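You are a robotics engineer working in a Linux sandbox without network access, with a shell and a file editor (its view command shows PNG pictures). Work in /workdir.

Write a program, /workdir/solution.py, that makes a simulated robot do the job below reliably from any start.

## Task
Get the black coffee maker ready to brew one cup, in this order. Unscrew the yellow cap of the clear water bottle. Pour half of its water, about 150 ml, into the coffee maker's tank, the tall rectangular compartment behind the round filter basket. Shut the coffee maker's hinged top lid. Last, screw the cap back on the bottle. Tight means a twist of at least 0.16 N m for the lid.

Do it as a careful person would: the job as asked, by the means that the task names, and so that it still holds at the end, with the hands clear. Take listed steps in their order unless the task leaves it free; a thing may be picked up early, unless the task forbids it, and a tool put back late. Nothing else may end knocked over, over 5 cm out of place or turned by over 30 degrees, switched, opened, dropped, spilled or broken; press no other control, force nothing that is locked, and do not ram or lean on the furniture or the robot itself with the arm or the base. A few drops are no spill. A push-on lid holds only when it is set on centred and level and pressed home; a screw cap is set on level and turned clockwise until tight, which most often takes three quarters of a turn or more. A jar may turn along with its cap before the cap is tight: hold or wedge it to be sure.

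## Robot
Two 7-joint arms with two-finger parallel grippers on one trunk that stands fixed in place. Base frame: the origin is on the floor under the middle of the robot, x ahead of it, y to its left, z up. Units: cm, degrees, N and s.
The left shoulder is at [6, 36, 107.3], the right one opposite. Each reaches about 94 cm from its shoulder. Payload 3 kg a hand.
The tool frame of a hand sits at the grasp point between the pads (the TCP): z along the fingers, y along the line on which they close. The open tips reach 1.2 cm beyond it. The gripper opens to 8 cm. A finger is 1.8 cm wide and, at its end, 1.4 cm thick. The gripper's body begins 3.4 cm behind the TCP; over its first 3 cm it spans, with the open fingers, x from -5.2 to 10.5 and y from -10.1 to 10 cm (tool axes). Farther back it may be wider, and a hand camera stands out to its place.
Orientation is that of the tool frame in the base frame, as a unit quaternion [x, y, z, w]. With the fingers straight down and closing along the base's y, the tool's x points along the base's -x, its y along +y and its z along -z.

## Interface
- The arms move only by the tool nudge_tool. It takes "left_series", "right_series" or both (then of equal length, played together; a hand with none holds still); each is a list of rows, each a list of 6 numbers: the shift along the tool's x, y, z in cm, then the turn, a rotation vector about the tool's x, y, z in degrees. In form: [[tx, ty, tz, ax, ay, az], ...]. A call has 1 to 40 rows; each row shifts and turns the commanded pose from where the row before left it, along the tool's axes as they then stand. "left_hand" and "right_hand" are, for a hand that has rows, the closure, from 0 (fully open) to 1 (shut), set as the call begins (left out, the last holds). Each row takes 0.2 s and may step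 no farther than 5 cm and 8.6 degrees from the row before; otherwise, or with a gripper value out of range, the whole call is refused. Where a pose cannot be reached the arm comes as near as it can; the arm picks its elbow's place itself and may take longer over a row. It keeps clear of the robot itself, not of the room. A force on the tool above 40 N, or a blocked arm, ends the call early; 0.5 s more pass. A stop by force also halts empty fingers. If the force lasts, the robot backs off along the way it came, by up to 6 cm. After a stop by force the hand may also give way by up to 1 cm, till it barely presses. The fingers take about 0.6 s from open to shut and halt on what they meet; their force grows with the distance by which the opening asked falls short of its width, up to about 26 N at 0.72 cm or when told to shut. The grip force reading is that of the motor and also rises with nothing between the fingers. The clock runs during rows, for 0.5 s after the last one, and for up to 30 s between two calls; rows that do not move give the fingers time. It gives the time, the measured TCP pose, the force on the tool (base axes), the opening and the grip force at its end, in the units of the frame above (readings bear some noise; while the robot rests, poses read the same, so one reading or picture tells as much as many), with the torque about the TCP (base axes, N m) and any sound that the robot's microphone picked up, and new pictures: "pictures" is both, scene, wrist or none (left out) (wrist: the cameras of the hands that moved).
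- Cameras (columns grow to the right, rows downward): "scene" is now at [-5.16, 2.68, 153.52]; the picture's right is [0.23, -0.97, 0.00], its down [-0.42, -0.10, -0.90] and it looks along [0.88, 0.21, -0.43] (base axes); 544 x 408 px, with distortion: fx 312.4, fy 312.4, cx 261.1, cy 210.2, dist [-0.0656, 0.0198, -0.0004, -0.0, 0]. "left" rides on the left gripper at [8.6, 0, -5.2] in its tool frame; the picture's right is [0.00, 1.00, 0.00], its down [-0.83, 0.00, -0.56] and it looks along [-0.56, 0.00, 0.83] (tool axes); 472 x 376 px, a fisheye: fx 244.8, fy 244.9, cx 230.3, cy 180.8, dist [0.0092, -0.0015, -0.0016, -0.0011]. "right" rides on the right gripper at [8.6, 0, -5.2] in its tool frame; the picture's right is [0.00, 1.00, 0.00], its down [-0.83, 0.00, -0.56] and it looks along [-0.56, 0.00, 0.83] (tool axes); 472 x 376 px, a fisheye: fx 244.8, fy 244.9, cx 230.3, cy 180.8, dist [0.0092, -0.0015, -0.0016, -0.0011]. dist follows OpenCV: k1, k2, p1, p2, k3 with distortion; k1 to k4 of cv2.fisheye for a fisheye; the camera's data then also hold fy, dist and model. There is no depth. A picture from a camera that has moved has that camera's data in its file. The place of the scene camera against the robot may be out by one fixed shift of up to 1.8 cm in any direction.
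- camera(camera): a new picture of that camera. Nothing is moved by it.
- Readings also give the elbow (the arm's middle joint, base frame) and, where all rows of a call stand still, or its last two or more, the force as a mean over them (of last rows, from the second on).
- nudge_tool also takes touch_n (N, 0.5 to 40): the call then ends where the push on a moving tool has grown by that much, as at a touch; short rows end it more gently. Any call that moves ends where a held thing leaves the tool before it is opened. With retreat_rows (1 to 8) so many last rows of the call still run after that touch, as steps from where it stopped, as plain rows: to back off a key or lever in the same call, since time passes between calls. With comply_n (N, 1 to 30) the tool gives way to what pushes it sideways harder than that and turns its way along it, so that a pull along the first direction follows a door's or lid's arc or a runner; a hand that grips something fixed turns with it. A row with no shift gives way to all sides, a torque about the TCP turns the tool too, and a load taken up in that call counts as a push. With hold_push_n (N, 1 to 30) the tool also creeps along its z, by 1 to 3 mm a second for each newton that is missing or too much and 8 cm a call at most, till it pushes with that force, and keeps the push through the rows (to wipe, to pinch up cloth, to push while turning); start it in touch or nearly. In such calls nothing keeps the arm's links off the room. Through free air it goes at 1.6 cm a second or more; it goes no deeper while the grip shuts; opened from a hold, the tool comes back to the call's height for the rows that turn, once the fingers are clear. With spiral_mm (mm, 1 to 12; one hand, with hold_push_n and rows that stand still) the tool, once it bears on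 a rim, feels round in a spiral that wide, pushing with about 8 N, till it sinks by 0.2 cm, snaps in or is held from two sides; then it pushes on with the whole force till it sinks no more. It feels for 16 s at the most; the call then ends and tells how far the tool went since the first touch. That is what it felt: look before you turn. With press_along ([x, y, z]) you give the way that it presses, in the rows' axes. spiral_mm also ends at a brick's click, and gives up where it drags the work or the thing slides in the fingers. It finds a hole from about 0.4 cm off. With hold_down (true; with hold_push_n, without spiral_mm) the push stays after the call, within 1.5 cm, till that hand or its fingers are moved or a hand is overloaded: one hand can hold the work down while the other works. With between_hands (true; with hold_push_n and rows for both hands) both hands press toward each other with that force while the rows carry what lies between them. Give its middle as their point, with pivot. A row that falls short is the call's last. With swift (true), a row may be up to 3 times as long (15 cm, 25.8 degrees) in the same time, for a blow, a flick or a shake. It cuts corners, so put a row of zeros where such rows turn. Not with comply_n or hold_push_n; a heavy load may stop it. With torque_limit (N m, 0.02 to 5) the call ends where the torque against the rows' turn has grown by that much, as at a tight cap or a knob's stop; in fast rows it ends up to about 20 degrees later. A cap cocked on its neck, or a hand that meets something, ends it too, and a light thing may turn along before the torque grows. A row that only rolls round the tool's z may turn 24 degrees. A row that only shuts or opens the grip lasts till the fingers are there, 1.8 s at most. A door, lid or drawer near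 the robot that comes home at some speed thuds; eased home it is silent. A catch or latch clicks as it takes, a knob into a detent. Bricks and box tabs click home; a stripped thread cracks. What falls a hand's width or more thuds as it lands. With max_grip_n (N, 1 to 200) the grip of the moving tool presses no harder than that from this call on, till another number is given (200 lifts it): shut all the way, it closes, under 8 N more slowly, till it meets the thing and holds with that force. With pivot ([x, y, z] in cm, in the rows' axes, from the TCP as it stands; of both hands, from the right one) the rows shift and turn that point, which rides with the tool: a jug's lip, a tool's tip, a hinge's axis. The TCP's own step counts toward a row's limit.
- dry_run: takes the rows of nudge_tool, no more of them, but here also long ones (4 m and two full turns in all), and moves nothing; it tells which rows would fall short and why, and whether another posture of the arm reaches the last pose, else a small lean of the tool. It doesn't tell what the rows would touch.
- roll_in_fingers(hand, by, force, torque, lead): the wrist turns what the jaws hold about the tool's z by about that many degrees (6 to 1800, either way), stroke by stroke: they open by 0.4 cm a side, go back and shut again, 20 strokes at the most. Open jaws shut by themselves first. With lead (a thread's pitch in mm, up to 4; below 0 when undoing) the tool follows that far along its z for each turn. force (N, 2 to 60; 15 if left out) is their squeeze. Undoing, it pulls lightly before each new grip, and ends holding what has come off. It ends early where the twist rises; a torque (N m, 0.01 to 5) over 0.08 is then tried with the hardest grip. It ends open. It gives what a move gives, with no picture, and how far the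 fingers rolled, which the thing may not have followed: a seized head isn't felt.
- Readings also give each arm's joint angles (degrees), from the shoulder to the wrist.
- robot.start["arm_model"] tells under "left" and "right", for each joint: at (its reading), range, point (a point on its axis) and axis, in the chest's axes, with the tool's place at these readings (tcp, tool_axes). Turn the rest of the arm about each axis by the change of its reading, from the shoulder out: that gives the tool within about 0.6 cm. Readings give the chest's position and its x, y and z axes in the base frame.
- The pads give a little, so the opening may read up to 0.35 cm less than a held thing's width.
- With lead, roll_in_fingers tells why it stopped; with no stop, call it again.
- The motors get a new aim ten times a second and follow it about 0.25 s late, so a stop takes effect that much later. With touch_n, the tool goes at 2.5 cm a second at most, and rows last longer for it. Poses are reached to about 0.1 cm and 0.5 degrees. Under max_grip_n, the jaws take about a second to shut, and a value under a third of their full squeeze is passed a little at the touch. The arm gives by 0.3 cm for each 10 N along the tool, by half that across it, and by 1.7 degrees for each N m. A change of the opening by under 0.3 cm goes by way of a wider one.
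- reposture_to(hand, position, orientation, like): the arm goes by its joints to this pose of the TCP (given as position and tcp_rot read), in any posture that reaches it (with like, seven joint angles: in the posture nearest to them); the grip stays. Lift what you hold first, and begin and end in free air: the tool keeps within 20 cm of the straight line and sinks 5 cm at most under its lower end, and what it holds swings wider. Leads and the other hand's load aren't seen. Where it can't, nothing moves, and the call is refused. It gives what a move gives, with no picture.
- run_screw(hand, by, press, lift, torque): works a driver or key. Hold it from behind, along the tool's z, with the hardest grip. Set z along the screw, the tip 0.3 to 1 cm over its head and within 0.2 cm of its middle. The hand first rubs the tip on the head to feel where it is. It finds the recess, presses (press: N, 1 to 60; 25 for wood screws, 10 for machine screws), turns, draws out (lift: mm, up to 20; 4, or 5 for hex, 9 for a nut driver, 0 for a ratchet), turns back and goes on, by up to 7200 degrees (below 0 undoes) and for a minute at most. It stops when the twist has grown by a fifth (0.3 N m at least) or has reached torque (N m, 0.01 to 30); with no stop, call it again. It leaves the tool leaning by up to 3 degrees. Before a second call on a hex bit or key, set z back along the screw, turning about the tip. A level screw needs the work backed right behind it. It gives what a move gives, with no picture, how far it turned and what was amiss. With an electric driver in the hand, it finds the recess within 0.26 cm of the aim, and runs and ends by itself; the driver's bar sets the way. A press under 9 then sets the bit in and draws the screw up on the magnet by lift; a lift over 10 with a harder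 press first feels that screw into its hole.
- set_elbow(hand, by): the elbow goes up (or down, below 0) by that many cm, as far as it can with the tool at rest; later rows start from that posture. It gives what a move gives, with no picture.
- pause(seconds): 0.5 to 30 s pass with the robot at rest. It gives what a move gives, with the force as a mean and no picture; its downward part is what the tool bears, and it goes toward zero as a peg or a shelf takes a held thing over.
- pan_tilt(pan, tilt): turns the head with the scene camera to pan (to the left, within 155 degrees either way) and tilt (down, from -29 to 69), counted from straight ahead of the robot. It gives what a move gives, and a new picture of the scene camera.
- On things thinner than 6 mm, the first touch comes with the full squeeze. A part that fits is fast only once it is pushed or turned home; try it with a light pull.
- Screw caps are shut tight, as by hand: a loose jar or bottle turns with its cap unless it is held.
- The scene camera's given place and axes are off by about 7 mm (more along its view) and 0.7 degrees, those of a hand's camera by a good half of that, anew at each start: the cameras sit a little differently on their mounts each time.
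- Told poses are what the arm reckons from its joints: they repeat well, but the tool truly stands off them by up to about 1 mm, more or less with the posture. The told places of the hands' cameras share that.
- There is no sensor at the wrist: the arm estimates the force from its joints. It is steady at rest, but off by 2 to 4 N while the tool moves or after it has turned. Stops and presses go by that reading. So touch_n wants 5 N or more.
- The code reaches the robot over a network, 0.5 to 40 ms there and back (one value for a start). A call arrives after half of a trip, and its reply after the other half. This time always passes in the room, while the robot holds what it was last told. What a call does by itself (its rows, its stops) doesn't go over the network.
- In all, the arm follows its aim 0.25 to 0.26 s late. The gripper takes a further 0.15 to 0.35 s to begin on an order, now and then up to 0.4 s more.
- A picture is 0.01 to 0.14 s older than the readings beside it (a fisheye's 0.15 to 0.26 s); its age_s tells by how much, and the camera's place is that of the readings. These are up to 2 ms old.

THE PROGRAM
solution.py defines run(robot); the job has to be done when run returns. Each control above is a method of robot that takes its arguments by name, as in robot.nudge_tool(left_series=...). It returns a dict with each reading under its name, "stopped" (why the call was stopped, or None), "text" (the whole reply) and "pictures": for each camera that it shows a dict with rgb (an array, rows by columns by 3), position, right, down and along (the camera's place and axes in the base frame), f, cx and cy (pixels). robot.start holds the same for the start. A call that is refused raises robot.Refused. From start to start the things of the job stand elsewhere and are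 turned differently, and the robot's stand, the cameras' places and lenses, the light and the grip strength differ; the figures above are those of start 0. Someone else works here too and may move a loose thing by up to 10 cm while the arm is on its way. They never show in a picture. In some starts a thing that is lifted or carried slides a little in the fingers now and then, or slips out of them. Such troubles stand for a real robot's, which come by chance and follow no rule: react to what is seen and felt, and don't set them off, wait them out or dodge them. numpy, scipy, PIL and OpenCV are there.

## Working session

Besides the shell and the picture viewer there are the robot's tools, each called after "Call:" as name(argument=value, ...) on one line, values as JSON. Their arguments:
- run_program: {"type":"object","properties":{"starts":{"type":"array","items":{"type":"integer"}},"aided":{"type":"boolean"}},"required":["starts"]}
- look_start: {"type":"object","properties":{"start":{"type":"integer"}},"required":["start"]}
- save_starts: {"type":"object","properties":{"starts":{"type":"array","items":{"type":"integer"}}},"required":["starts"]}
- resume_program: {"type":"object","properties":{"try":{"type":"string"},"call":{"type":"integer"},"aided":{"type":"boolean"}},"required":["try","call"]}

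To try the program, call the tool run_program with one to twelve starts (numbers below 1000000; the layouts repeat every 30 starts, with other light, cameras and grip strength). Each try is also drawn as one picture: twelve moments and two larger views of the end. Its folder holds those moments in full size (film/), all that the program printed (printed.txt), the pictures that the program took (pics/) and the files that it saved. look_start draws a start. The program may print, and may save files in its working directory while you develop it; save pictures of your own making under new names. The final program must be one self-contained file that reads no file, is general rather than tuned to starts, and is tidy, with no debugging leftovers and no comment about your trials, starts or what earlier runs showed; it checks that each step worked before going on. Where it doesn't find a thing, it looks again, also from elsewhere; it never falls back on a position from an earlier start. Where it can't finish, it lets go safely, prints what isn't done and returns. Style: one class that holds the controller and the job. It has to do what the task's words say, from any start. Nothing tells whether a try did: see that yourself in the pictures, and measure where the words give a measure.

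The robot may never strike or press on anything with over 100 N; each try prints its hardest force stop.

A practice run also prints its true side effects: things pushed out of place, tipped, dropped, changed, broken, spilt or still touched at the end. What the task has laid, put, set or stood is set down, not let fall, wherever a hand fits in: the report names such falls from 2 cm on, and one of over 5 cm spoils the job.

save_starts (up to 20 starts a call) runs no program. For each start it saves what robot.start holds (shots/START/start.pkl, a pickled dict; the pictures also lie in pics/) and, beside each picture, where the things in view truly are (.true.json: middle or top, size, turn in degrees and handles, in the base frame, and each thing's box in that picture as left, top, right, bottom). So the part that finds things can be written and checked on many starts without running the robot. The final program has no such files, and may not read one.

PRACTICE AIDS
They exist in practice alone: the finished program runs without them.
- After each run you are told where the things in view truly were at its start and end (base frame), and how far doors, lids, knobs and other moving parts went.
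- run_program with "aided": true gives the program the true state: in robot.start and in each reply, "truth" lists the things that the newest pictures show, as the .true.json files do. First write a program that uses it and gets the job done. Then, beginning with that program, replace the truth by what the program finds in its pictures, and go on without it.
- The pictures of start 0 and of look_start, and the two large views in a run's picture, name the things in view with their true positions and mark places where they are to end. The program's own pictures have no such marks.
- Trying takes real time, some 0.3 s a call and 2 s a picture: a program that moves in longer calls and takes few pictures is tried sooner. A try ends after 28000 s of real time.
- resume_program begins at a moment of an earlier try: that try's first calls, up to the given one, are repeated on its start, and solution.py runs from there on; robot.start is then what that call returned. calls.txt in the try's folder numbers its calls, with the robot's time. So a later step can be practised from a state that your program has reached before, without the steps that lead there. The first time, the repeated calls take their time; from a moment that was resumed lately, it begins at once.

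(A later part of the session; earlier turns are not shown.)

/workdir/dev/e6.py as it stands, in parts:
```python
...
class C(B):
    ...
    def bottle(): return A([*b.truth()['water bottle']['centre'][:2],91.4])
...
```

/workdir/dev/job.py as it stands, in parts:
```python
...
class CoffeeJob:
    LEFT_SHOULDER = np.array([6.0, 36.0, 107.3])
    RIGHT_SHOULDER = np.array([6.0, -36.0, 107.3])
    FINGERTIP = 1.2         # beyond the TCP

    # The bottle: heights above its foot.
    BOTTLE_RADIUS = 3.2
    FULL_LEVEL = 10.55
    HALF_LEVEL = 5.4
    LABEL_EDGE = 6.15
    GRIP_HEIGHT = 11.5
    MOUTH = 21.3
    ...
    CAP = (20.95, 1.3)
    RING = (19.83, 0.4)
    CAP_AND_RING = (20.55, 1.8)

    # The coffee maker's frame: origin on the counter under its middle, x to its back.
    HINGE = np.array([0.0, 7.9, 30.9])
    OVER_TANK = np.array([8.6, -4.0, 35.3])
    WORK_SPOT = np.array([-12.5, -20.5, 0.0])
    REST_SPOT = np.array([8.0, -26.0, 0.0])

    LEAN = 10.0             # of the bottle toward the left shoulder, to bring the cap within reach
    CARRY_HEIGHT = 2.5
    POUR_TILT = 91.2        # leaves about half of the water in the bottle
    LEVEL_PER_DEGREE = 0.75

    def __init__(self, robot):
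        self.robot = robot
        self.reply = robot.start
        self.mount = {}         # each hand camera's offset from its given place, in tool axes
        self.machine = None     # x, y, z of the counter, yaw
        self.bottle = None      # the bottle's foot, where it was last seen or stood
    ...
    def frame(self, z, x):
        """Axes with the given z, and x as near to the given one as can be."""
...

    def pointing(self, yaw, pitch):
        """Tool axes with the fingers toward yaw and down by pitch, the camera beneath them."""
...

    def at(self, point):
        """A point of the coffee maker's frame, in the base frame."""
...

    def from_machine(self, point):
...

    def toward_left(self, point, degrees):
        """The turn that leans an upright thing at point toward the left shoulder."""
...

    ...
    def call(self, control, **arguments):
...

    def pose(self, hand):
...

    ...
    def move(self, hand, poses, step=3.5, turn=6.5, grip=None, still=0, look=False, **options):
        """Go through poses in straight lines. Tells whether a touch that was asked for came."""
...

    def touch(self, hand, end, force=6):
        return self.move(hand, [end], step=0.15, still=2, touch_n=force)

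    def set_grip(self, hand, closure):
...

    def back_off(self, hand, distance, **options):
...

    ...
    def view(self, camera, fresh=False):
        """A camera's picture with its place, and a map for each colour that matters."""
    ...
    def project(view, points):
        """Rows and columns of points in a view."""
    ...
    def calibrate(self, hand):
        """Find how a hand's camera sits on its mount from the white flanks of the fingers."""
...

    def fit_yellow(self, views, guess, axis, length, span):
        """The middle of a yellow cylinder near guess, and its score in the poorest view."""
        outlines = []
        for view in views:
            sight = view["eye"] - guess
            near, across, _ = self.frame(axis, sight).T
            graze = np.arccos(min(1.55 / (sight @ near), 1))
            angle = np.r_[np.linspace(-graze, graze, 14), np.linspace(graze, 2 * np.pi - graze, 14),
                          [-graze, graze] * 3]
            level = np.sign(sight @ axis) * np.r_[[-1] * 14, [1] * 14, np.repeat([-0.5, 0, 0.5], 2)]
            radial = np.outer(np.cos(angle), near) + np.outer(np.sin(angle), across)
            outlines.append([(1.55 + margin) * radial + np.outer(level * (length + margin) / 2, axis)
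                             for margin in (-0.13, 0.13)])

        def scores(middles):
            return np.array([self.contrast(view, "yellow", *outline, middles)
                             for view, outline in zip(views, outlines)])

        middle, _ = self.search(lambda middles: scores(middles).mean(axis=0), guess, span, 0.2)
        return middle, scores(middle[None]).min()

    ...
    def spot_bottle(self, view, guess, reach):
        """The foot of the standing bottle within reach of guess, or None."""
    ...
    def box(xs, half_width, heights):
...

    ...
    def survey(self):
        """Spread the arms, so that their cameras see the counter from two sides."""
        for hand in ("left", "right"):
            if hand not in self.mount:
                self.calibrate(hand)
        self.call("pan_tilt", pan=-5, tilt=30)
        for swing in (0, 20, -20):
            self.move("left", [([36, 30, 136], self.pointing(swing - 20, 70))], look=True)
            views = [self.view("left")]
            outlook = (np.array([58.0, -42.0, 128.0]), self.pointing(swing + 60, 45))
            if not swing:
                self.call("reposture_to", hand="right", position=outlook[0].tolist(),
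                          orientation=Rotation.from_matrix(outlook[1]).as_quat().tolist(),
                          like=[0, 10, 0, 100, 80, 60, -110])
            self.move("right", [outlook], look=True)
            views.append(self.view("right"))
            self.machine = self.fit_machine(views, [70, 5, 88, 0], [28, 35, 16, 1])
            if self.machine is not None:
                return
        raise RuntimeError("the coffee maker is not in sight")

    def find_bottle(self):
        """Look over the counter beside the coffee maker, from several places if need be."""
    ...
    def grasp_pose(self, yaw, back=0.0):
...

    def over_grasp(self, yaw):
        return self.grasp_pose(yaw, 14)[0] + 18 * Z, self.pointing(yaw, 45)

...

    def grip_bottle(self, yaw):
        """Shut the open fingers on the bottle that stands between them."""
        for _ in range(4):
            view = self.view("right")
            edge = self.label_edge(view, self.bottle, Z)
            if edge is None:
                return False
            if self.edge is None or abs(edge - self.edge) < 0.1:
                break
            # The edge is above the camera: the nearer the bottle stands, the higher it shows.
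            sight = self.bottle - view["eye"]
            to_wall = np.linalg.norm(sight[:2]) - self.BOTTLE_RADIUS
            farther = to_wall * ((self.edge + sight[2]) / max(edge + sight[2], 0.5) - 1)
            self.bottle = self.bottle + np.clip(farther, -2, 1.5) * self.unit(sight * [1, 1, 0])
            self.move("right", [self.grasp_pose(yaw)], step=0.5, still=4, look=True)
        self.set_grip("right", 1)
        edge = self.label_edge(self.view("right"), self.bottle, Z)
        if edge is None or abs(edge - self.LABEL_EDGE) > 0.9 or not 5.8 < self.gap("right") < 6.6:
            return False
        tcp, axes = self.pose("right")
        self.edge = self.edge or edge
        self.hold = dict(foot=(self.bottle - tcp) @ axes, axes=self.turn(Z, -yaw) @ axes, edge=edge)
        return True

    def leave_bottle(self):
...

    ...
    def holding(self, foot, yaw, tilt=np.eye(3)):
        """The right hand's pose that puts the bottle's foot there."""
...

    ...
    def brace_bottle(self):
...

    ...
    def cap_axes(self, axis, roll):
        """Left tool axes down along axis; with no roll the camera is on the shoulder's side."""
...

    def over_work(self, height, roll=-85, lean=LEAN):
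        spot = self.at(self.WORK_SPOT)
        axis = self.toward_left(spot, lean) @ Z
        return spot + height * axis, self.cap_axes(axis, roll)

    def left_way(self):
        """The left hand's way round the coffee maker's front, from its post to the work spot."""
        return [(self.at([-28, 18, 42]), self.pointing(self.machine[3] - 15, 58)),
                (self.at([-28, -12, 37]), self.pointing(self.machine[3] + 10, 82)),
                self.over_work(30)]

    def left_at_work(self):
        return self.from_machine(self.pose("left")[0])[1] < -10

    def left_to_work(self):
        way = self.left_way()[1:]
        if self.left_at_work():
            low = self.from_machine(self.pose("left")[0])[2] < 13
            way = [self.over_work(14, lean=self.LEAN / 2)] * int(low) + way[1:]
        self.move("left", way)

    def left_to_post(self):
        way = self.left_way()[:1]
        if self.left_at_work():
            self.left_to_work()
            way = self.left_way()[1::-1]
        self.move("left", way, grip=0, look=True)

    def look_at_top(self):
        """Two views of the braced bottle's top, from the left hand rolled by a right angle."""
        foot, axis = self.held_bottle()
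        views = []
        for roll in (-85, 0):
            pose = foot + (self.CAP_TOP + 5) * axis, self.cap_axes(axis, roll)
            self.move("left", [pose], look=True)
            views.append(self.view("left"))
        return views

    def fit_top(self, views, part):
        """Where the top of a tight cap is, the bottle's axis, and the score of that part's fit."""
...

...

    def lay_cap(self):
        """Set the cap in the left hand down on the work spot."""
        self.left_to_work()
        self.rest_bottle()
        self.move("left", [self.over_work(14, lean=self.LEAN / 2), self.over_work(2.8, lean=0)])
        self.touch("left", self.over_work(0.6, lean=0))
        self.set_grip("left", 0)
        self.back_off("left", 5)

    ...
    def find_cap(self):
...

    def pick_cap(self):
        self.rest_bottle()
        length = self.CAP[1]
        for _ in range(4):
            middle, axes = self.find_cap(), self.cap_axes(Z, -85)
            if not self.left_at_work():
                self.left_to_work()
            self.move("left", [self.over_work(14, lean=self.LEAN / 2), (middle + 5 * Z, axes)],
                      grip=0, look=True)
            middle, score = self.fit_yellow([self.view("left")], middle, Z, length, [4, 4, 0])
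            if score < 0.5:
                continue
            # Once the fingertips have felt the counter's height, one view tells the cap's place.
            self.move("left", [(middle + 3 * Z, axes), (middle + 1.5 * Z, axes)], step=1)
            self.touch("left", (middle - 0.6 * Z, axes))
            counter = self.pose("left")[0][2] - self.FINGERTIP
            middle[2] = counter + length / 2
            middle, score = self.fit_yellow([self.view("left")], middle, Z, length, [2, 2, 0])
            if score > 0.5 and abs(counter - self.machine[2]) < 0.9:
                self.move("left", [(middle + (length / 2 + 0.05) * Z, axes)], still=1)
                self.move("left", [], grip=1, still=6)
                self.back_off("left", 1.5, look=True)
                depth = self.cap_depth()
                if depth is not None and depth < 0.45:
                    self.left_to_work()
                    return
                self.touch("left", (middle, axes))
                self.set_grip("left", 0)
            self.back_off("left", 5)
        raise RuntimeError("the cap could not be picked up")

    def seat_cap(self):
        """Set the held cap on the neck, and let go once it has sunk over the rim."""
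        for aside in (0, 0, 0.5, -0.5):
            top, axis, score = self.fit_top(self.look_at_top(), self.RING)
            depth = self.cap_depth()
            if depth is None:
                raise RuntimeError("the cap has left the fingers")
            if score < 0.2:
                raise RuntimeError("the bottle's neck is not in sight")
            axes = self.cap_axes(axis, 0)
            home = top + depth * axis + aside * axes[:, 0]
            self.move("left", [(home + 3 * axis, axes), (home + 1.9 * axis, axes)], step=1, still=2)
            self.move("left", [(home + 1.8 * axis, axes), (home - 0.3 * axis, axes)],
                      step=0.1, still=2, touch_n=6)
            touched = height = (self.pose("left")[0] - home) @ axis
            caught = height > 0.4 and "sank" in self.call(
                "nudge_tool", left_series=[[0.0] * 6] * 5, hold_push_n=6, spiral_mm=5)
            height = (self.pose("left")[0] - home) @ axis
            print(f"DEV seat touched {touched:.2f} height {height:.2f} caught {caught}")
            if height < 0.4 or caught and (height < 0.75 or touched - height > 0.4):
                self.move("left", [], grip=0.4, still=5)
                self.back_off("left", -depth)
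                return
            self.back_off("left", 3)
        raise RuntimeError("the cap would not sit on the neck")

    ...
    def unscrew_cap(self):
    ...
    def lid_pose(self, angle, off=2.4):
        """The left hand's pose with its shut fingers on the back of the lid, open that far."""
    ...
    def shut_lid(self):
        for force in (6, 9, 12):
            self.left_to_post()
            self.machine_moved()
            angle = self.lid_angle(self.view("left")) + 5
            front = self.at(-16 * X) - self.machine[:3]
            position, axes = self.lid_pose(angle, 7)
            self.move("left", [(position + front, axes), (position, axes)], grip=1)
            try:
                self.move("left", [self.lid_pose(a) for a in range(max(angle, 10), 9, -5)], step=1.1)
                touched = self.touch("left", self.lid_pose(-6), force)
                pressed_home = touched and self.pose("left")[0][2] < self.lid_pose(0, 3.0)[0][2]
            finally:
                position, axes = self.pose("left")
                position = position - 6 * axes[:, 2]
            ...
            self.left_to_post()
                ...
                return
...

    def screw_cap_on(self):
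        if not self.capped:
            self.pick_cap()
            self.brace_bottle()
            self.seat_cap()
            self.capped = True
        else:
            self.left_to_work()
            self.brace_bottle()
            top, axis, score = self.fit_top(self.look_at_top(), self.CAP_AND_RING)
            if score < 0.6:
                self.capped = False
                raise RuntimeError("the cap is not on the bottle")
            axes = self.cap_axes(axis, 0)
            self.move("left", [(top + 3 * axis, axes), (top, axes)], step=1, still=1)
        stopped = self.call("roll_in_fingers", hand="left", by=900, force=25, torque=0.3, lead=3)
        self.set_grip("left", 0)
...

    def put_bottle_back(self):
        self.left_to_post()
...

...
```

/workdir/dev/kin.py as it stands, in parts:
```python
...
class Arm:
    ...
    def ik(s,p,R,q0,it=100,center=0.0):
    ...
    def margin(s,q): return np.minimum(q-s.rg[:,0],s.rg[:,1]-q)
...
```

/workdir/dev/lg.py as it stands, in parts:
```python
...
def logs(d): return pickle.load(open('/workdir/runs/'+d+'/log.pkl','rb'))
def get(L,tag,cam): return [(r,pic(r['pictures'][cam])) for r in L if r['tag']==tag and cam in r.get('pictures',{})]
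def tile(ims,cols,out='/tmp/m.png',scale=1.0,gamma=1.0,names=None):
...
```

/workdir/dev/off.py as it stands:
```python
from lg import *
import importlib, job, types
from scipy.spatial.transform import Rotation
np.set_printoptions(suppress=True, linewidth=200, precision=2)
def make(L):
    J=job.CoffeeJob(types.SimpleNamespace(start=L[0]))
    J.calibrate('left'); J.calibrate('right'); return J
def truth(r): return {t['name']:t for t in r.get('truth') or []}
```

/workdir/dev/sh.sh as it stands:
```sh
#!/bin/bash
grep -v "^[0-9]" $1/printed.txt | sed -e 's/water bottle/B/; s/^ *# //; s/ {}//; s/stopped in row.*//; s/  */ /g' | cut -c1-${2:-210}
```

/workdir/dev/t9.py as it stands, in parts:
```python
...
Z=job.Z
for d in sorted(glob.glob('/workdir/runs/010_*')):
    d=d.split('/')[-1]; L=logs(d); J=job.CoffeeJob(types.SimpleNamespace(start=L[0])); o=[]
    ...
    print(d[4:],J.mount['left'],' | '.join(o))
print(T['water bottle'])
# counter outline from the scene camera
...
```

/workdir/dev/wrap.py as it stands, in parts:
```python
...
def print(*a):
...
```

```bash
cd /workdir/dev; cat > t11.py <<'E'
from off import *
from kin import *
L=logs('010_start15'); J=job.CoffeeJob(types.SimpleNamespace(start=L[0]))
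r=next(r for r in L if 'rest_bottle' in r['tag'] and 'touch' in r['tag']); J.__dict__.update(r['state']); q0=np.array(r['right_joint angles']); print(q0)
A=Arm('right'); print(A.rg)
for m in [(75.9,2),(75.9,12),(65.9,2),(65.9,12)]:
  for spot,yaw in [((8,-26),70),((9,-34),70),((11,-33),68)]:
    J.machine=np.array([*m,91.4,0]); p,R=J.holding(J.at([*spot,0]),yaw)
    q,e=A.ik(p,R,q0,center=0.02); print(m,spot,yaw,np.round(q),'%.2f'%e,A.margin(q).min().round())
E
python3 t11.py; cd ../runs; grep -h "shut_lid" 010_start36/trace.txt 010_start35/trace.txt| cut -c1-100; cd ../dev; python3 - <<'E'
from off import *
for d in ('010_start36','010_start35','010_start44'):
  for r in logs(d):
    if r['tag'].startswith('shut_lid'): print(r['tag'],r['heard'],truth(r).get('coffee maker lid'))
E
```

```text
[ -14.3   40.4   21.    86.1   84.4   56.3 -123.8]
[[-164.  164.]
 [ -99.   99.]
 [-164.  164.]
 [   6.  174.]
 [-164.  164.]
 [ -33.  179.]
 [-209.  119.]]
(75.9, 2) (8, -26) 70 [ -17.   44.   19.   81.   79.   63. -121.] 0.00 55.0
(75.9, 2) (9, -34) 70 [ -21.   48.   17.   74.   75.   70. -118.] 0.00 51.0
(75.9, 2) (11, -33) 68 [ -20.   50.   17.   70.   76.   67. -116.] 0.00 49.0
(75.9, 12) (8, -26) 70 [ -10.   45.   22.   80.   82.   54. -122.] 0.00 54.0
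(75.9, 12) (9, -34) 70 [ -15.   46.   20.   78.   79.   61. -120.] 0.00 53.0
(75.9, 12) (11, -33) 68 [ -13.   49.   20.   73.   79.   58. -118.] 0.00 50.0
(65.9, 2) (8, -26) 70 [ -23.   27.   22.  107.   86.   64. -132.] 0.00 67.0
(65.9, 2) (9, -34) 70 [ -28.   30.   19.  102.   80.   71. -129.] 0.00 69.0
(65.9, 2) (11, -33) 68 [ -26.   32.   19.   99.   82.   68. -128.] 0.00 67.0
(65.9, 12) (8, -26) 70 [ -16.   28.   26.  106.   92.   55. -133.] 0.00 68.0
(65.9, 12) (9, -34) 70 [ -21.   29.   23.  105.   87.   62. -131.] 0.00 69.0
(65.9, 12) (11, -33) 68 [ -20.   31.   23.  101.   88.   59. -130.] 0.00 68.0
39 t116 shut_lid>left_to_post L [ 38.41  30.9  133.26] g8.00 F4
40 t121 shut_lid L [ 59.26  28.23 132.66] g0.00 F3
41 t127 shut_lid L [ 58.99   9.78 126.45] g0.00 F4
42 t130 shut_lid>touch L [ 58.96   9.44 124.86] g0.00 F1 {'stopped': 'stopped in row 15 (left hand):
43 t132 shut_lid L [ 39.73   9.81 129.9 ] g0.00 F1
44 t134 shut_lid>left_to_post L [ 38.42  30.95 133.39] g7.97 F1
39 t115 shut_lid>left_to_post L [ 43.01  20.02 133.12] g7.97 F1
40 t119 shut_lid L [ 63.99  18.57 131.78] g0.00 F3
41 t124 shut_lid L [ 64.03  -0.5  126.32] g0.00 F1
42 t128 shut_lid>touch L [ 64.    -0.93 124.78] g0.00 F1 {'stopped': 'stopped in row 15 (left hand):
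43 t130 shut_lid L [ 44.87  -1.02 129.87] g0.00 F1
44 t132 shut_lid>left_to_post L [ 42.88  19.97 133.08] g7.99 F2
shut_lid>left_to_post None {'name': 'coffee maker lid', 'centre': [66.1, 21.7, 130.0], 'handles': [[52.6, 22.2, 133.1]], 'moves': 'turns', 'axis': [-1.0, 0.0, 0.0], 'pivot': [74.0, 19.9, 122.3], 'now': 100.0, 'shut_open': [0.0, 100.0]}
shut_lid None {'name': 'coffee maker lid', 'centre': [66.1, 21.7, 130.0], 'handles': [[52.6, 22.2, 133.1]], 'moves': 'turns', 'axis': [-1.0, 0.0, 0.0], 'pivot': [74.0, 19.9, 122.3], 'now': 100.0, 'shut_open': [0.0, 100.0]}
shut_lid None {'name': 'coffee maker lid', 'centre': [66.1, 12.1, 123.9], 'handles': [[52.6, 9.1, 124.3]], 'moves': 'turns', 'axis': [-1.0, 0.0, 0.0], 'pivot': [74.0, 19.9, 122.3], 'now': 8.7, 'shut_open': [0.0, 100.0]}
shut_lid>touch thud {'name': 'coffee maker lid', 'centre': [66.1, 12.0, 122.7], 'handles': [[52.6, 8.9, 122.7]], 'moves': 'turns', 'axis': [-1.0, 0.0, 0.0], 'pivot': [74.0, 19.9, 122.3], 'now': -0.0, 'shut_open': [0.0, 100.0]}
shut_lid None {'name': 'coffee maker lid', 'centre': [66.1, 12.0, 122.7], 'handles': [[52.6, 8.9, 122.7]], 'moves': 'turns', 'axis': [-1.0, 0.0, 0.0], 'pivot': [74.0, 19.9, 122.3], 'now': -0.0, 'shut_open': [0.0, 100.0]}
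shut_lid>left_to_post None {'name': 'coffee maker lid', 'centre': [66.1, 12.0, 122.7], 'handles': [[52.6, 8.9, 122.7]], 'moves': 'turns', 'axis': [-1.0, 0.0, 0.0], 'pivot': [74.0, 19.9, 122.3], 'now': -0.0, 'shut_open': [0.0, 100.0]}
shut_lid>left_to_post None {'name': 'coffee maker lid', 'centre': [71.1, 11.7, 130.0], 'handles': [[57.6, 12.2, 133.1]], 'moves': 'turns', 'axis': [-1.0, 0.0, 0.0], 'pivot': [79.0, 9.9, 122.3], 'now': 100.0, 'shut_open': [0.0, 100.0]}
shut_lid None {'name': 'coffee maker lid', 'centre': [71.1, 11.7, 130.0], 'handles': [[57.6, 12.2, 133.1]], 'moves': 'turns', 'axis': [-1.0, 0.0, 0.0], 'pivot': [79.0, 9.9, 122.3], 'now': 100.0, 'shut_open': [0.0, 100.0]}
shut_lid None {'name': 'coffee maker lid', 'centre': [71.1, 2.1, 123.8], 'handles': [[57.6, -0.9, 124.3]], 'moves': 'turns', 'axis': [-1.0, 0.0, 0.0], 'pivot': [79.0, 9.9, 122.3], 'now': 8.3, 'shut_open': [0.0, 100.0]}
shut_lid>touch None {'name': 'coffee maker lid', 'centre': [71.1, 2.0, 122.7], 'handles': [[57.6, -1.1, 122.7]], 'moves': 'turns', 'axis': [-1.0, 0.0, 0.0], 'pivot': [79.0, 9.9, 122.3], 'now': -0.0, 'shut_open': [0.0, 100.0]}
shut_lid None {'name': 'coffee maker lid', 'centre': [71.1, 2.0, 122.7], 'handles': [[57.6, -1.1, 122.7]], 'moves': 'turns', 'axis': [-1.0, 0.0, 0.0], 'pivot': [79.0, 9.9, 122.3], 'now': -0.0, 'shut_open': [0.0, 100.0]}
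shut_lid>left_to_post None {'name': 'coffee maker lid', 'centre': [71.1, 2.0, 122.7], 'handles': [[57.6, -1.1, 122.7]], 'moves': 'turns', 'axis': [-1.0, 0.0, 0.0], 'pivot': [79.0, 9.9, 122.3], 'now': -0.0, 'shut_open': [0.0, 100.0]}
shut_lid>left_to_post None {'name': 'coffee maker lid', 'centre': [66.1, 21.7, 130.0], 'handles': [[52.6, 22.2, 133.1]], 'moves': 'turns', 'axis': [-1.0, 0.0, 0.0], 'pivot': [74.0, 19.9, 122.3], 'now': 100.0, 'shut_open': [0.0, 100.0]}
shut_lid None {'name': 'coffee maker lid', 'centre': [66.1, 21.7, 130.0], 'handles': [[52.6, 22.2, 133.1]], 'moves': 'turns', 'axis': [-1.0, 0.0, 0.0], 'pivot': [74.0, 19.9, 122.3], 'now': 100.0, 'shut_open': [0.0, 100.0]}
shut_lid None {'name': 'coffee maker lid', 'centre': [66.1, 12.1, 123.9], 'handles': [[52.6, 9.1, 124.4]], 'moves': 'turns', 'axis': [-1.0, 0.0, 0.0], 'pivot': [74.0, 19.9, 122.3], 'now': 8.8, 'shut_open': [0.0, 100.0]}
shut_lid>touch thud {'name': 'coffee maker lid', 'centre': [66.1, 12.0, 122.7], 'handles': [[52.6, 8.9, 122.7]], 'moves': 'turns', 'axis': [-1.0, 0.0, 0.0], 'pivot': [74.0, 19.9, 122.3], 'now': -0.0, 'shut_open': [0.0, 100.0]}
shut_lid None {'name': 'coffee maker lid', 'centre': [66.1, 12.0, 122.7], 'handles': [[52.6, 8.9, 122.7]], 'moves': 'turns', 'axis': [-1.0, 0.0, 0.0], 'pivot': [74.0, 19.9, 122.3], 'now': -0.0, 'shut_open': [0.0, 100.0]}
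shut_lid>left_to_post None {'name': 'coffee maker lid', 'centre': [66.1, 12.0, 122.7], 'handles': [[52.6, 8.9, 122.7]], 'moves': 'turns', 'axis': [-1.0, 0.0, 0.0], 'pivot': [74.0, 19.9, 122.3], 'now': -0.0, 'shut_open': [0.0, 100.0]}
```

```bash
cd /workdir/dev; grep -h "water_level\|next_tilt -> [0-9]" ../runs/010_*/trace.txt | tr -d '\n' | sed 's/  */ /g; s/water_level ->/L/g; s/next_tilt ->/T/g'; echo; cat > t12.py <<'E'
from off import *
import glob
Z=job.Z; ims=[];names=[]
for d in sorted(glob.glob('/workdir/runs/%s_*'%sys.argv[1])):
    d=d.split('/')[-1]; L=logs(d); J=job.CoffeeJob(types.SimpleNamespace(start=L[0]))
    r=[r for r in L if r['tag'].endswith('leave_bottle>set_grip')][-1]
    J.__dict__.update(r['state']); J.reply=r; v=J.view('right')
    foot=np.array(truth(r)['water bottle']['centre'])-10.65*Z if truth(r) else J.bottle
    near,across,_=J.frame(Z,v['eye']-foot).T
    a=np.radians(np.linspace(-60,60,200)); h=np.linspace(7.5,3,270)
    P=foot+3.2*(np.cos(a)[None,:,None]*near+np.sin(a)[None,:,None]*across)+h[:,None,None]*Z
    rr,cc=J.project(v,P); im=cv2.remap(np.array(v['rgb']),cc.astype('f'),rr.astype('f'),cv2.INTER_CUBIC)
    for k in np.arange(3.5,7.5,0.5):
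        y=int((7.5-k)*60); cv2.line(im,(0,y),(10,y),(255,0,0),1); cv2.putText(im,'%.1f'%k,(12,y+4),0,0.35,(255,255,255),1)
    ims.append(im); t=open('/workdir/runs/'+d+'/printed.txt').read(); names.append(d[9:]+' '+t[t.find('about')+6:][:6])
tile(ims,6,names=names)
E
python3 t12.py 010
```

```text
 T 91.20 L 5.63 T 91.20 L 5.18 T 91.20 T 91.20 L 4.92 T 91.20 L 5.43 T 91.20 L 5.56 T 91.20 L 5.95 T 91.01 L 6.10 T 91.75 L 5.60 T 91.20 L 5.86 T 91.61 L 5.17 T 91.20 L 5.64 T 91.20 L 5.12 T 91.20 L 5.39 T 91.20 L 5.27 T 91.20 L 5.48
```

View /tmp/m.png

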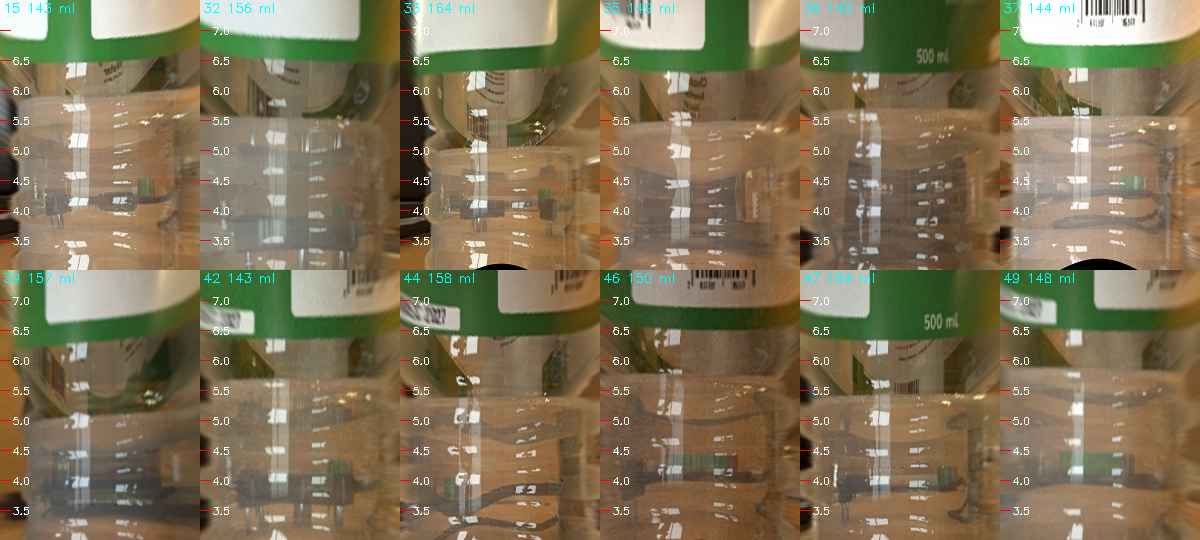

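```bash
cd /workdir/dev; cat > t13.py <<'E'
from off import *
import glob
for d in sorted(sum([glob.glob('/workdir/runs/%s_*'%a) for a in sys.argv[1:]],[])):
    d=d.split('/')[-1]; L=logs(d); o=[]
    for h,n,g in (('right','water bottle',(5.5,6.6)),('left','lid',(2.6,3.5))):
        last=None
        for r in L[1:]:
            T=truth(r)
            if not g[0]<r[h+'_finger_gap']<g[1]: last=None; continue
            if n not in T: continue
            v=(np.array(T[n]['centre'])-r[h+'_position'])@Rotation.from_quat(r[h+'_tcp_rot']).as_matrix()
            if last is not None and np.linalg.norm(v-last)>0.22: o.append((r['time_s'],'t%.0f %s %s %s'%(r['time_s'],n[-6:],r['tag'].split('>')[-1],v-last)))
            last=v
    print(d,' | '.join(x[1] for x in sorted(o)))
E
python3 t13.py 009 010
```

```text
009_start0 t91 bottle pour_half [0.23 0.02 0.01] | t100 bottle end_pour [0.57 0.   0.22] | t186 bottle move_bottle [0.67 0.   0.04] | t258 bottle lift_bottle [ 0.43 -0.09  0.1 ]
009_start15 t193 lid look_at_top [ 0.07 -0.05  0.41] | t299 bottle move_bottle [2.43 0.03 0.21] | t311 bottle lift_bottle [2.52 0.04 0.39] | t550 bottle move_bottle [ 0.52 -0.    0.16] | t629 lid look_at_top [0.02 0.03 0.24] | t784 lid look_at_top [0.02 0.02 0.23]
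010_start15 t20 bottle lift_bottle [2.63 0.03 0.39] | t32 bottle lift_bottle [1.76 0.13 0.27] | t118 bottle pour_half [-0.17 -0.09 -0.16] | t139 bottle end_pour [0.19 0.01 0.15]
010_start32 
010_start33 t72 lid lay_cap [0.01 0.05 0.27] | t94 bottle pour_half [0.3  0.06 0.65] | t123 bottle lift_bottle [ 1.83 -0.02  0.3 ] | t241 bottle lift_bottle [1.9  0.08 0.24]
010_start35 
010_start36 
010_start37 t208 lid look_at_top [0.02 0.   0.24] | t277 bottle lift_bottle [ 0.58 -0.06  0.04]
010_start39 t262 bottle move_bottle [0.7  0.03 0.07]
010_start42 
010_start44 
010_start46 
010_start47 
010_start49 t24 bottle move_bottle [-0.02  0.02  0.25] | t79 bottle move_bottle [ 0.25 -0.01  0.12] | t248 bottle lift_bottle [0.66 0.01 0.11]
```

```bash
cd /workdir/runs; for d in 010_*; do grep -m1 fit_yellow $d/trace.txt | awk '{printf "%s ", $NF}'; done; echo; head -24 010_start32/trace.txt | cut -c1-150; cd ../dev; cat > t14.py <<'E'
from off import *
ims=[];names=[]
for d in ('010_start32','010_start35'):
  for r in logs(d)[:12]:
    if 'take_bottle' in r['tag'] and 'right' in r['pictures']: ims.append(np.array(r['pictures']['right']['rgb'])); names.append(str(r['n'])+r['tag'][-20:])
tile(ims,4,names=names,scale=0.75)
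E
python3 t14.py
```

```text
0.43) 0.43) 0.41) 0.38) 0.33) 0.42) 0.38) 0.38) 0.35) 0.30) 0.40) 0.32) 
1 t2 unscrew_cap>survey
2 t3 unscrew_cap>survey L [ 36.02  30.   135.94] g8.00 F2
3 t7 unscrew_cap>survey R [ 58.03 -42.04 128.04] g8.00 F1
4 t8 unscrew_cap>survey R [ 57.97 -41.99 128.  ] g8.00 F1
      fit_machine -> [70.5   2.   91.25 -1.25]
      spot_bottle -> [ 85.09 -25.26  91.25]
5 t11 unscrew_cap>brace_bottle>move_bottle>lift_bottle>take_bottle R [ 78.54 -37.86 123.2 ] g8.00 F2
      spot_bottle -> [ 85.44 -24.56  91.25]
6 t13 unscrew_cap>brace_bottle>move_bottle>lift_bottle>take_bottle R [ 81.18 -32.85 104.33] g8.00 F2
      fit_yellow -> ([ 84.97 -24.88 112.05], 0.43)
7 t15 unscrew_cap>brace_bottle>move_bottle>lift_bottle>take_bottle R [ 84.76 -25.18 103.08] g8.00 F2 in[ 0.97 -0.22  0.72] tilt0
8 t17 unscrew_cap>brace_bottle>move_bottle>lift_bottle>take_bottle>grip_bottle>set_grip R [ 84.77 -25.23 103.04] g6.19 F2 in[0.83 0.03 0.73] tilt1
9 t19 unscrew_cap>brace_bottle>move_bottle>lift_bottle R [ 84.78 -25.26 105.52] g6.19 F5 in[0.8  0.05 0.75] tilt1
      slip -> 0.02
10 t23 unscrew_cap>brace_bottle>move_bottle R [ 57.45 -18.68 105.16] g6.19 F4 in[0.84 0.01 0.75] tilt1
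      slip -> 0.00
      slip -> 0.00
11 t25 unscrew_cap>brace_bottle>move_bottle>stand_bottle R [ 56.02 -17.19 103.96] g6.19 F4 in[ 0.8  -0.    0.78] tilt10
12 t27 unscrew_cap>brace_bottle>move_bottle>stand_bottle>touch R [ 56.08 -17.14 103.29] g6.19 F3 in[0.83 0.05 0.72] tilt10 {'stopped': 'stopped in row
13 t31 unscrew_cap>left_to_work L [ 53.96 -14.5  120.96] g8.00 F1 up0.01 rel0
14 t32 unscrew_cap>look_at_top L [ 54.39 -14.91 118.19] g8.00 F2 in[-0.03  0.14  5.75] tilt10 up0.01 rel0
15 t36 unscrew_cap>look_at_top L [ 54.46 -14.97 118.04] g8.00 F1 in[0.21 0.04 5.59] tilt10 up0.01 rel0
      fit_yellow -> ([ 54.97 -15.53 111.99], 0.85)
      fit_top -> ([ 54.83 -15.37 113.02], [-0.14  0.15  0.98], 0.85)
```

View /tmp/m.png

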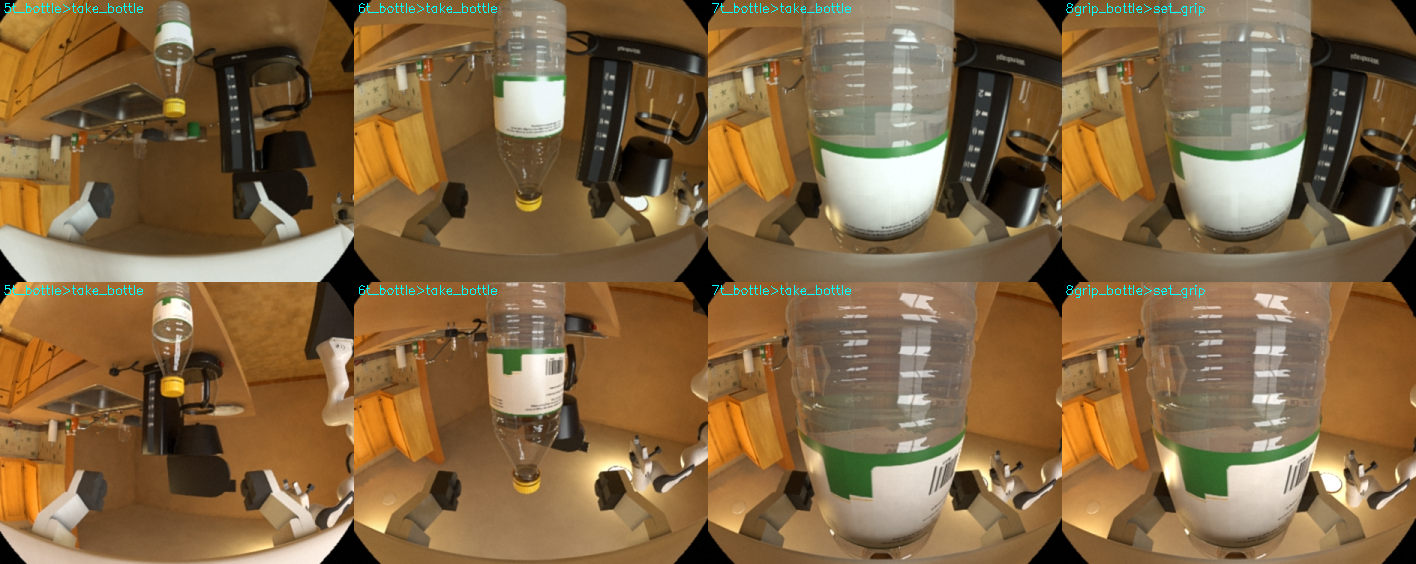

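```bash
cd /workdir/dev; for d in ../runs/010_*; do grep fit_top $d/trace.txt | tail -1 | awk '{printf "%s ", $NF}'; done; echo; python3 - <<'E'
s=open('job.py').read()
def rep(a,b,n=1):
    global s
    assert s.count(a)>=1,a
    s=s.replace(a,b)
def between(a,b,new):
    global s
    i=s.index(a); j=s.index(b,i); s=s[:i]+new+s[j:]
rep("REST_SPOT = np.array([8.0, -26.0, 0.0])","REST_SPOT = np.array([10.0, -33.0, 0.0])")
rep("FINGERTIP = 1.2         # beyond the TCP","FINGERTIP = 1.1         # how far beyond the TCP the fingertips bear on a surface")
rep('''    def touch(self, hand, end, force=6):
        return self.move(hand, [end], step=0.15, still=2, touch_n=force)
''','''    def touch(self, hand, end, force=6, step=0.15):
        return self.move(hand, [end], step=step, still=2, touch_n=force)
''')
rep('''self.touch("left", self.lid_pose(-6), force)''','''self.touch("left", self.lid_pose(-6), force, step=0.09)''')
rep('''        for hand in ("left", "right"):
            if hand not in self.mount:
                self.calibrate(hand)
        self.call("pan_tilt", pan=-5, tilt=30)
''','''        self.calibrate_cameras()
        self.call("pan_tilt", pan=-5, tilt=30)
''')
rep('''            views = [self.view("left")]
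            outlook =''','''            outlook =''')
rep('''            self.move("left", [([36, 30, 136], self.pointing(swing - 20, 70))], look=True)
''','''            self.move("left", [([36, 30, 136], self.pointing(swing - 20, 70))])
''')
rep('''            views.append(self.view("right"))
            self.machine =''','''            self.calibrate_cameras()
            views = [self.view("right"), self.view("left")]
            self.machine =''')
rep('''    def fit_yellow(self''','''    def calibrate_cameras(self):
        for hand in ("right", "left"):
            if hand not in self.mount:
                self.calibrate(hand)

    def fit_yellow(self''')
between("    def over_grasp(self","    def grip_bottle(self",'''    def over_grasp(self, yaw, part=1.0):
        """The right hand's pose on its way from over the bottle (1) to just before it (0)."""
        return (self.grasp_pose(yaw, 9 + 5 * part)[0] + 18 * part * Z,
                self.pointing(yaw, 10 + 35 * part))

    def reach_bottle(self, yaw):
        """Come at the bottle in stages. Tells whether it stood in its place at each of them."""
        expected, above = self.bottle, self.over_grasp(yaw)
        self.move("right", [above], grip=0, look=True)
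        from_above = self.view("right")
        self.bottle = self.spot_bottle(from_above, expected, 13)
        if self.bottle is None or np.linalg.norm(self.bottle - expected) > 3:
            return False
        height, length = self.CAP_AND_RING
        for part in (0.6, 0.3, 0) if self.capped else ():
            self.move("right", [self.over_grasp(yaw, part)], look=True)
            top, score = self.fit_yellow([from_above, self.view("right")], self.bottle + height * Z,
                                         Z, length, [2.4, 2.4, 1.6])
            if score < 0.18:
                self.move("right", [above])
                return False
            self.bottle = top - height * Z
        self.move("right", [self.grasp_pose(yaw, back) for back in (8, 6, 0)], step=1.5, look=True)
        return True

    def take_bottle(self):
        if self.hold:
            return
        for _ in range(6):
            if self.bottle is None:
                self.find_bottle()
            ahead = self.bottle - self.RIGHT_SHOULDER
            yaw = np.degrees(np.arctan2(ahead[1], ahead[0])) + 55
            if not self.reach_bottle(yaw):
                continue
            if self.grip_bottle(yaw):
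                if self.home is None:
                    self.home, self.machine[2] = (self.bottle, yaw), self.bottle[2]
                return
            self.leave_bottle()
        raise RuntimeError("the bottle could not be gripped")

''')
rep('''        self.touch("left", self.over_work(0.6, lean=0))
        self.set_grip("left", 0)
''','''        self.touch("left", self.over_work(0.6, lean=0))
        self.loosen_left()
''')
rep('''    def lay_cap(self):''','''    def loosen_left(self):
        """Open just clear of the cap, so that a pad cannot drag it along."""
        self.move("left", [], grip=0.45, still=5)

    def lay_cap(self):''')
rep('''                self.move("left", [], grip=0.4, still=5)
''','''                self.loosen_left()
''')
rep('''    def pick_cap(self):''','''    def clear_axes(self, middle):
        """Left tool axes over the loose cap that keep the gripper's body off all that is near."""
        outline = np.vstack([self.box([-3, 3], 9, [0]), self.box([-5, 10], 2, [0])])
        posts = [(self.at([-4, 0, 0]), 8), (self.at([6, 0, 0]), 10), (self.at([-10, -9, 0]), 1.5),
                 (self.bottle, self.BOTTLE_RADIUS)]
        if self.hold:
            tcp, axes = self.pose("right")
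            posts += [(tcp + axes @ point, 5) for point in ([0, -7, -7], [0, 7, -7], [0, 0, -16])]

        def room(roll):
            points = middle + outline @ self.cap_axes(Z, roll).T
            return min(np.linalg.norm((points - post)[:, :2], axis=1).min() - radius
                       for post, radius in posts)

        for roll in sorted(range(-175, 40, 10), key=lambda roll: abs(roll - self.CAP_ROLL)):
            if room(roll) > 2:
                return self.cap_axes(Z, roll)
        raise RuntimeError("there is no room for the hand over the cap")

    def pick_cap(self):''')
rep('''            middle, axes = self.find_cap(), self.cap_axes(Z, -85)
            if not self.left_at_work():
                self.left_to_work()
            self.move("left", [self.over_work(14, lean=self.LEAN / 2), (middle + 5 * Z, axes)],
                      grip=0, look=True)
''','''            middle = self.find_cap()
            axes = self.clear_axes(middle)
            above = middle + 20 * Z, self.toward_left(middle, 0.7 * self.LEAN) @ axes
            if not self.left_at_work():
                self.left_to_work()
            self.move("left", [above, (middle + 5 * Z, axes)], grip=0, look=True)
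''')
rep('''[(middle + (length / 2 + 0.05) * Z, axes)]''','''[(middle + length / 2 * Z, axes)]''')
rep('''                self.touch("left", (middle, axes))
                self.set_grip("left", 0)
''','''                self.touch("left", (middle, axes))
                self.loosen_left()
''')
rep("roll=-85, lean=LEAN","roll=CAP_ROLL, lean=LEAN")
rep("for roll in (-85, 0):","for roll in (self.CAP_ROLL, 0):")
rep('''    CARRY_HEIGHT = 2.5
''','''    CAP_ROLL = -85          # of the left hand at the work spot, to clear the pot's handle
    CARRY_HEIGHT = 2.5
''')
between("    def left_to_work(self","    def left_to_post",'''    def raised(self, position, axes):
        """The pose from which the upright left hand comes straight down to a low position."""
        leaning = self.toward_left(position, 0.7 * self.LEAN)
        return np.r_[position[:2], self.machine[2]] + 20 * leaning @ Z, leaning @ axes

    def left_to_work(self):
        way = self.left_way()[1:]
        if self.from_machine(self.pose("left")[0])[2] < 15:
            way[0] = self.raised(*self.pose("left"))
        elif self.left_at_work():
            del way[0]
        self.move("left", way)

''')
rep('''            above = middle + 20 * Z, self.toward_left(middle, 0.7 * self.LEAN) @ axes
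''','')
rep('''            self.move("left", [above, (middle + 5 * Z, axes)], grip=0, look=True)''','''            self.move("left", [self.raised(middle, axes), (middle + 5 * Z, axes)],
                      grip=0, look=True)''')
rep('''        self.move("left", [self.over_work(14, lean=self.LEAN / 2), self.over_work(2.8, lean=0)])
        self.touch("left", self.over_work(0.6, lean=0))
''','''        spot, axes = self.at(self.WORK_SPOT), self.cap_axes(Z, self.CAP_ROLL)
        self.move("left", [self.raised(spot, axes), (spot + 2.8 * Z, axes)])
        self.touch("left", (spot + 0.4 * Z, axes))
''')
between("    def over_work(self","    def left_at_work",'''    def left_way(self):
        """The left hand's way round the coffee maker's front, from its post to the work spot."""
        spot = self.at(self.WORK_SPOT)
        axis = self.toward_left(spot, self.LEAN) @ Z
        return [(self.at([-28, 18, 42]), self.pointing(self.machine[3] - 15, 58)),
                (self.at([-28, -12, 37]), self.pointing(self.machine[3] + 10, 82)),
                (spot + 30 * axis, self.cap_axes(axis, self.CAP_ROLL))]

''')
between("    def screw_cap_on(self","    def put_bottle_back",'''    def screw_cap_on(self):
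        if self.capped:
            self.unscrew_cap()      # it sits loose or crooked: begin afresh
        self.pick_cap()
        self.brace_bottle()
        self.seat_cap()
        self.capped = True
        stopped = self.call("roll_in_fingers", hand="left", by=900, force=25, torque=0.3, lead=3)
        self.set_grip("left", 0)
        self.back_off("left", 5, look=True)
        if "torque asked for" not in stopped or self.reply["fingers rolled"] < 150:
            raise RuntimeError("the cap has not run down its thread and come tight")
        if self.fit_top([self.view("left")], self.CAP_AND_RING)[2] < 0.55:
            raise RuntimeError("the cap does not sit square on the bottle")

''')
open('job.py','w').write(s)
E
cat > t15.py <<'E'
from off import *
L=logs('010_start15'); J=job.CoffeeJob(types.SimpleNamespace(start=L[0]))
r=next(r for r in L if 'pick_cap' in r['tag']); J.__dict__.update(r['state']); J.reply=dict(r)
J.bottle=J.at(J.REST_SPOT); p,R=J.holding(J.bottle,70); J.reply['right_position']=p; J.reply['right_tcp_rot']=Rotation.from_matrix(R).as_quat()
for dx in (9,6,3,0,-3):
    o=[]
    for dy in (9,6,3,1,0,-1,-3,-6,-9):
        try:
            A=J.clear_axes(J.at(J.WORK_SPOT+[dx,dy,0])); o.append('%5.0f'%np.degrees(Rotation.from_matrix(J.cap_axes(job.Z,0).T@A).as_rotvec()[2]))
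        except RuntimeError: o.append('   --')
    print(dx,*o)
E
python3 t15.py; grep -n "over_work" job.py
```

```text
0.80) 0.78) 0.88) 0.81) 0.76) 0.77) 0.82) 0.93) 0.80) 0.81) 0.69) 0.77) 
9    --    --  -115   -75   -85   -85   -95    -5    --
6    --    --  -105   -95   -95   -85   -95   -25    --
3    --    --   -85   -85   -85   -85   -85  -125   -35
0    --    --   -85   -85   -85   -85   -85   -85   -95
-3    --    --   -85   -85   -85   -85   -85   -85   -85
```

```bash
cd /workdir/dev; python3 - <<'E'
s=open('job.py').read()
a='''        outline = np.vstack([self.box([-3, 3], 9, [0]), self.box([-5, 10], 2, [0])])
'''
assert a in s
s=s.replace(a,'''        outline = np.vstack([self.box(xs, half_width, [0])
                             for xs, half_width in (((-3, 3), 9), ((-3, 3), 5), ((-5, 10), 2))])
''')
open('job.py','w').write(s)
E
python3 t15.py; cd ..; cat dev/job.py dev/wrap.py > solution.py; python3 -c "import solution"; python3 -c "
import random; random.seed(4)
print([30*random.randrange(10,30000)+k for k in (0,1,3,4,8,10,11,13,15,18,2,5)])"
```

```text
9    --    --  -115   -75   -85   -85   -95    -5    --
6    --    --  -105   -95   -95   -85   -95   -25    --
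3    --    --   -95   -85   -85   -85   -85  -125   -35
0    --    --   -85   -85   -85   -85   -85   -85   -95
-3    --    --   -85   -85   -85   -85   -85   -85   -85
[232320, 298441, 101703, 709264, 389648, 471040, 152651, 88873, 65685, 19788, 395072, 540365]
```

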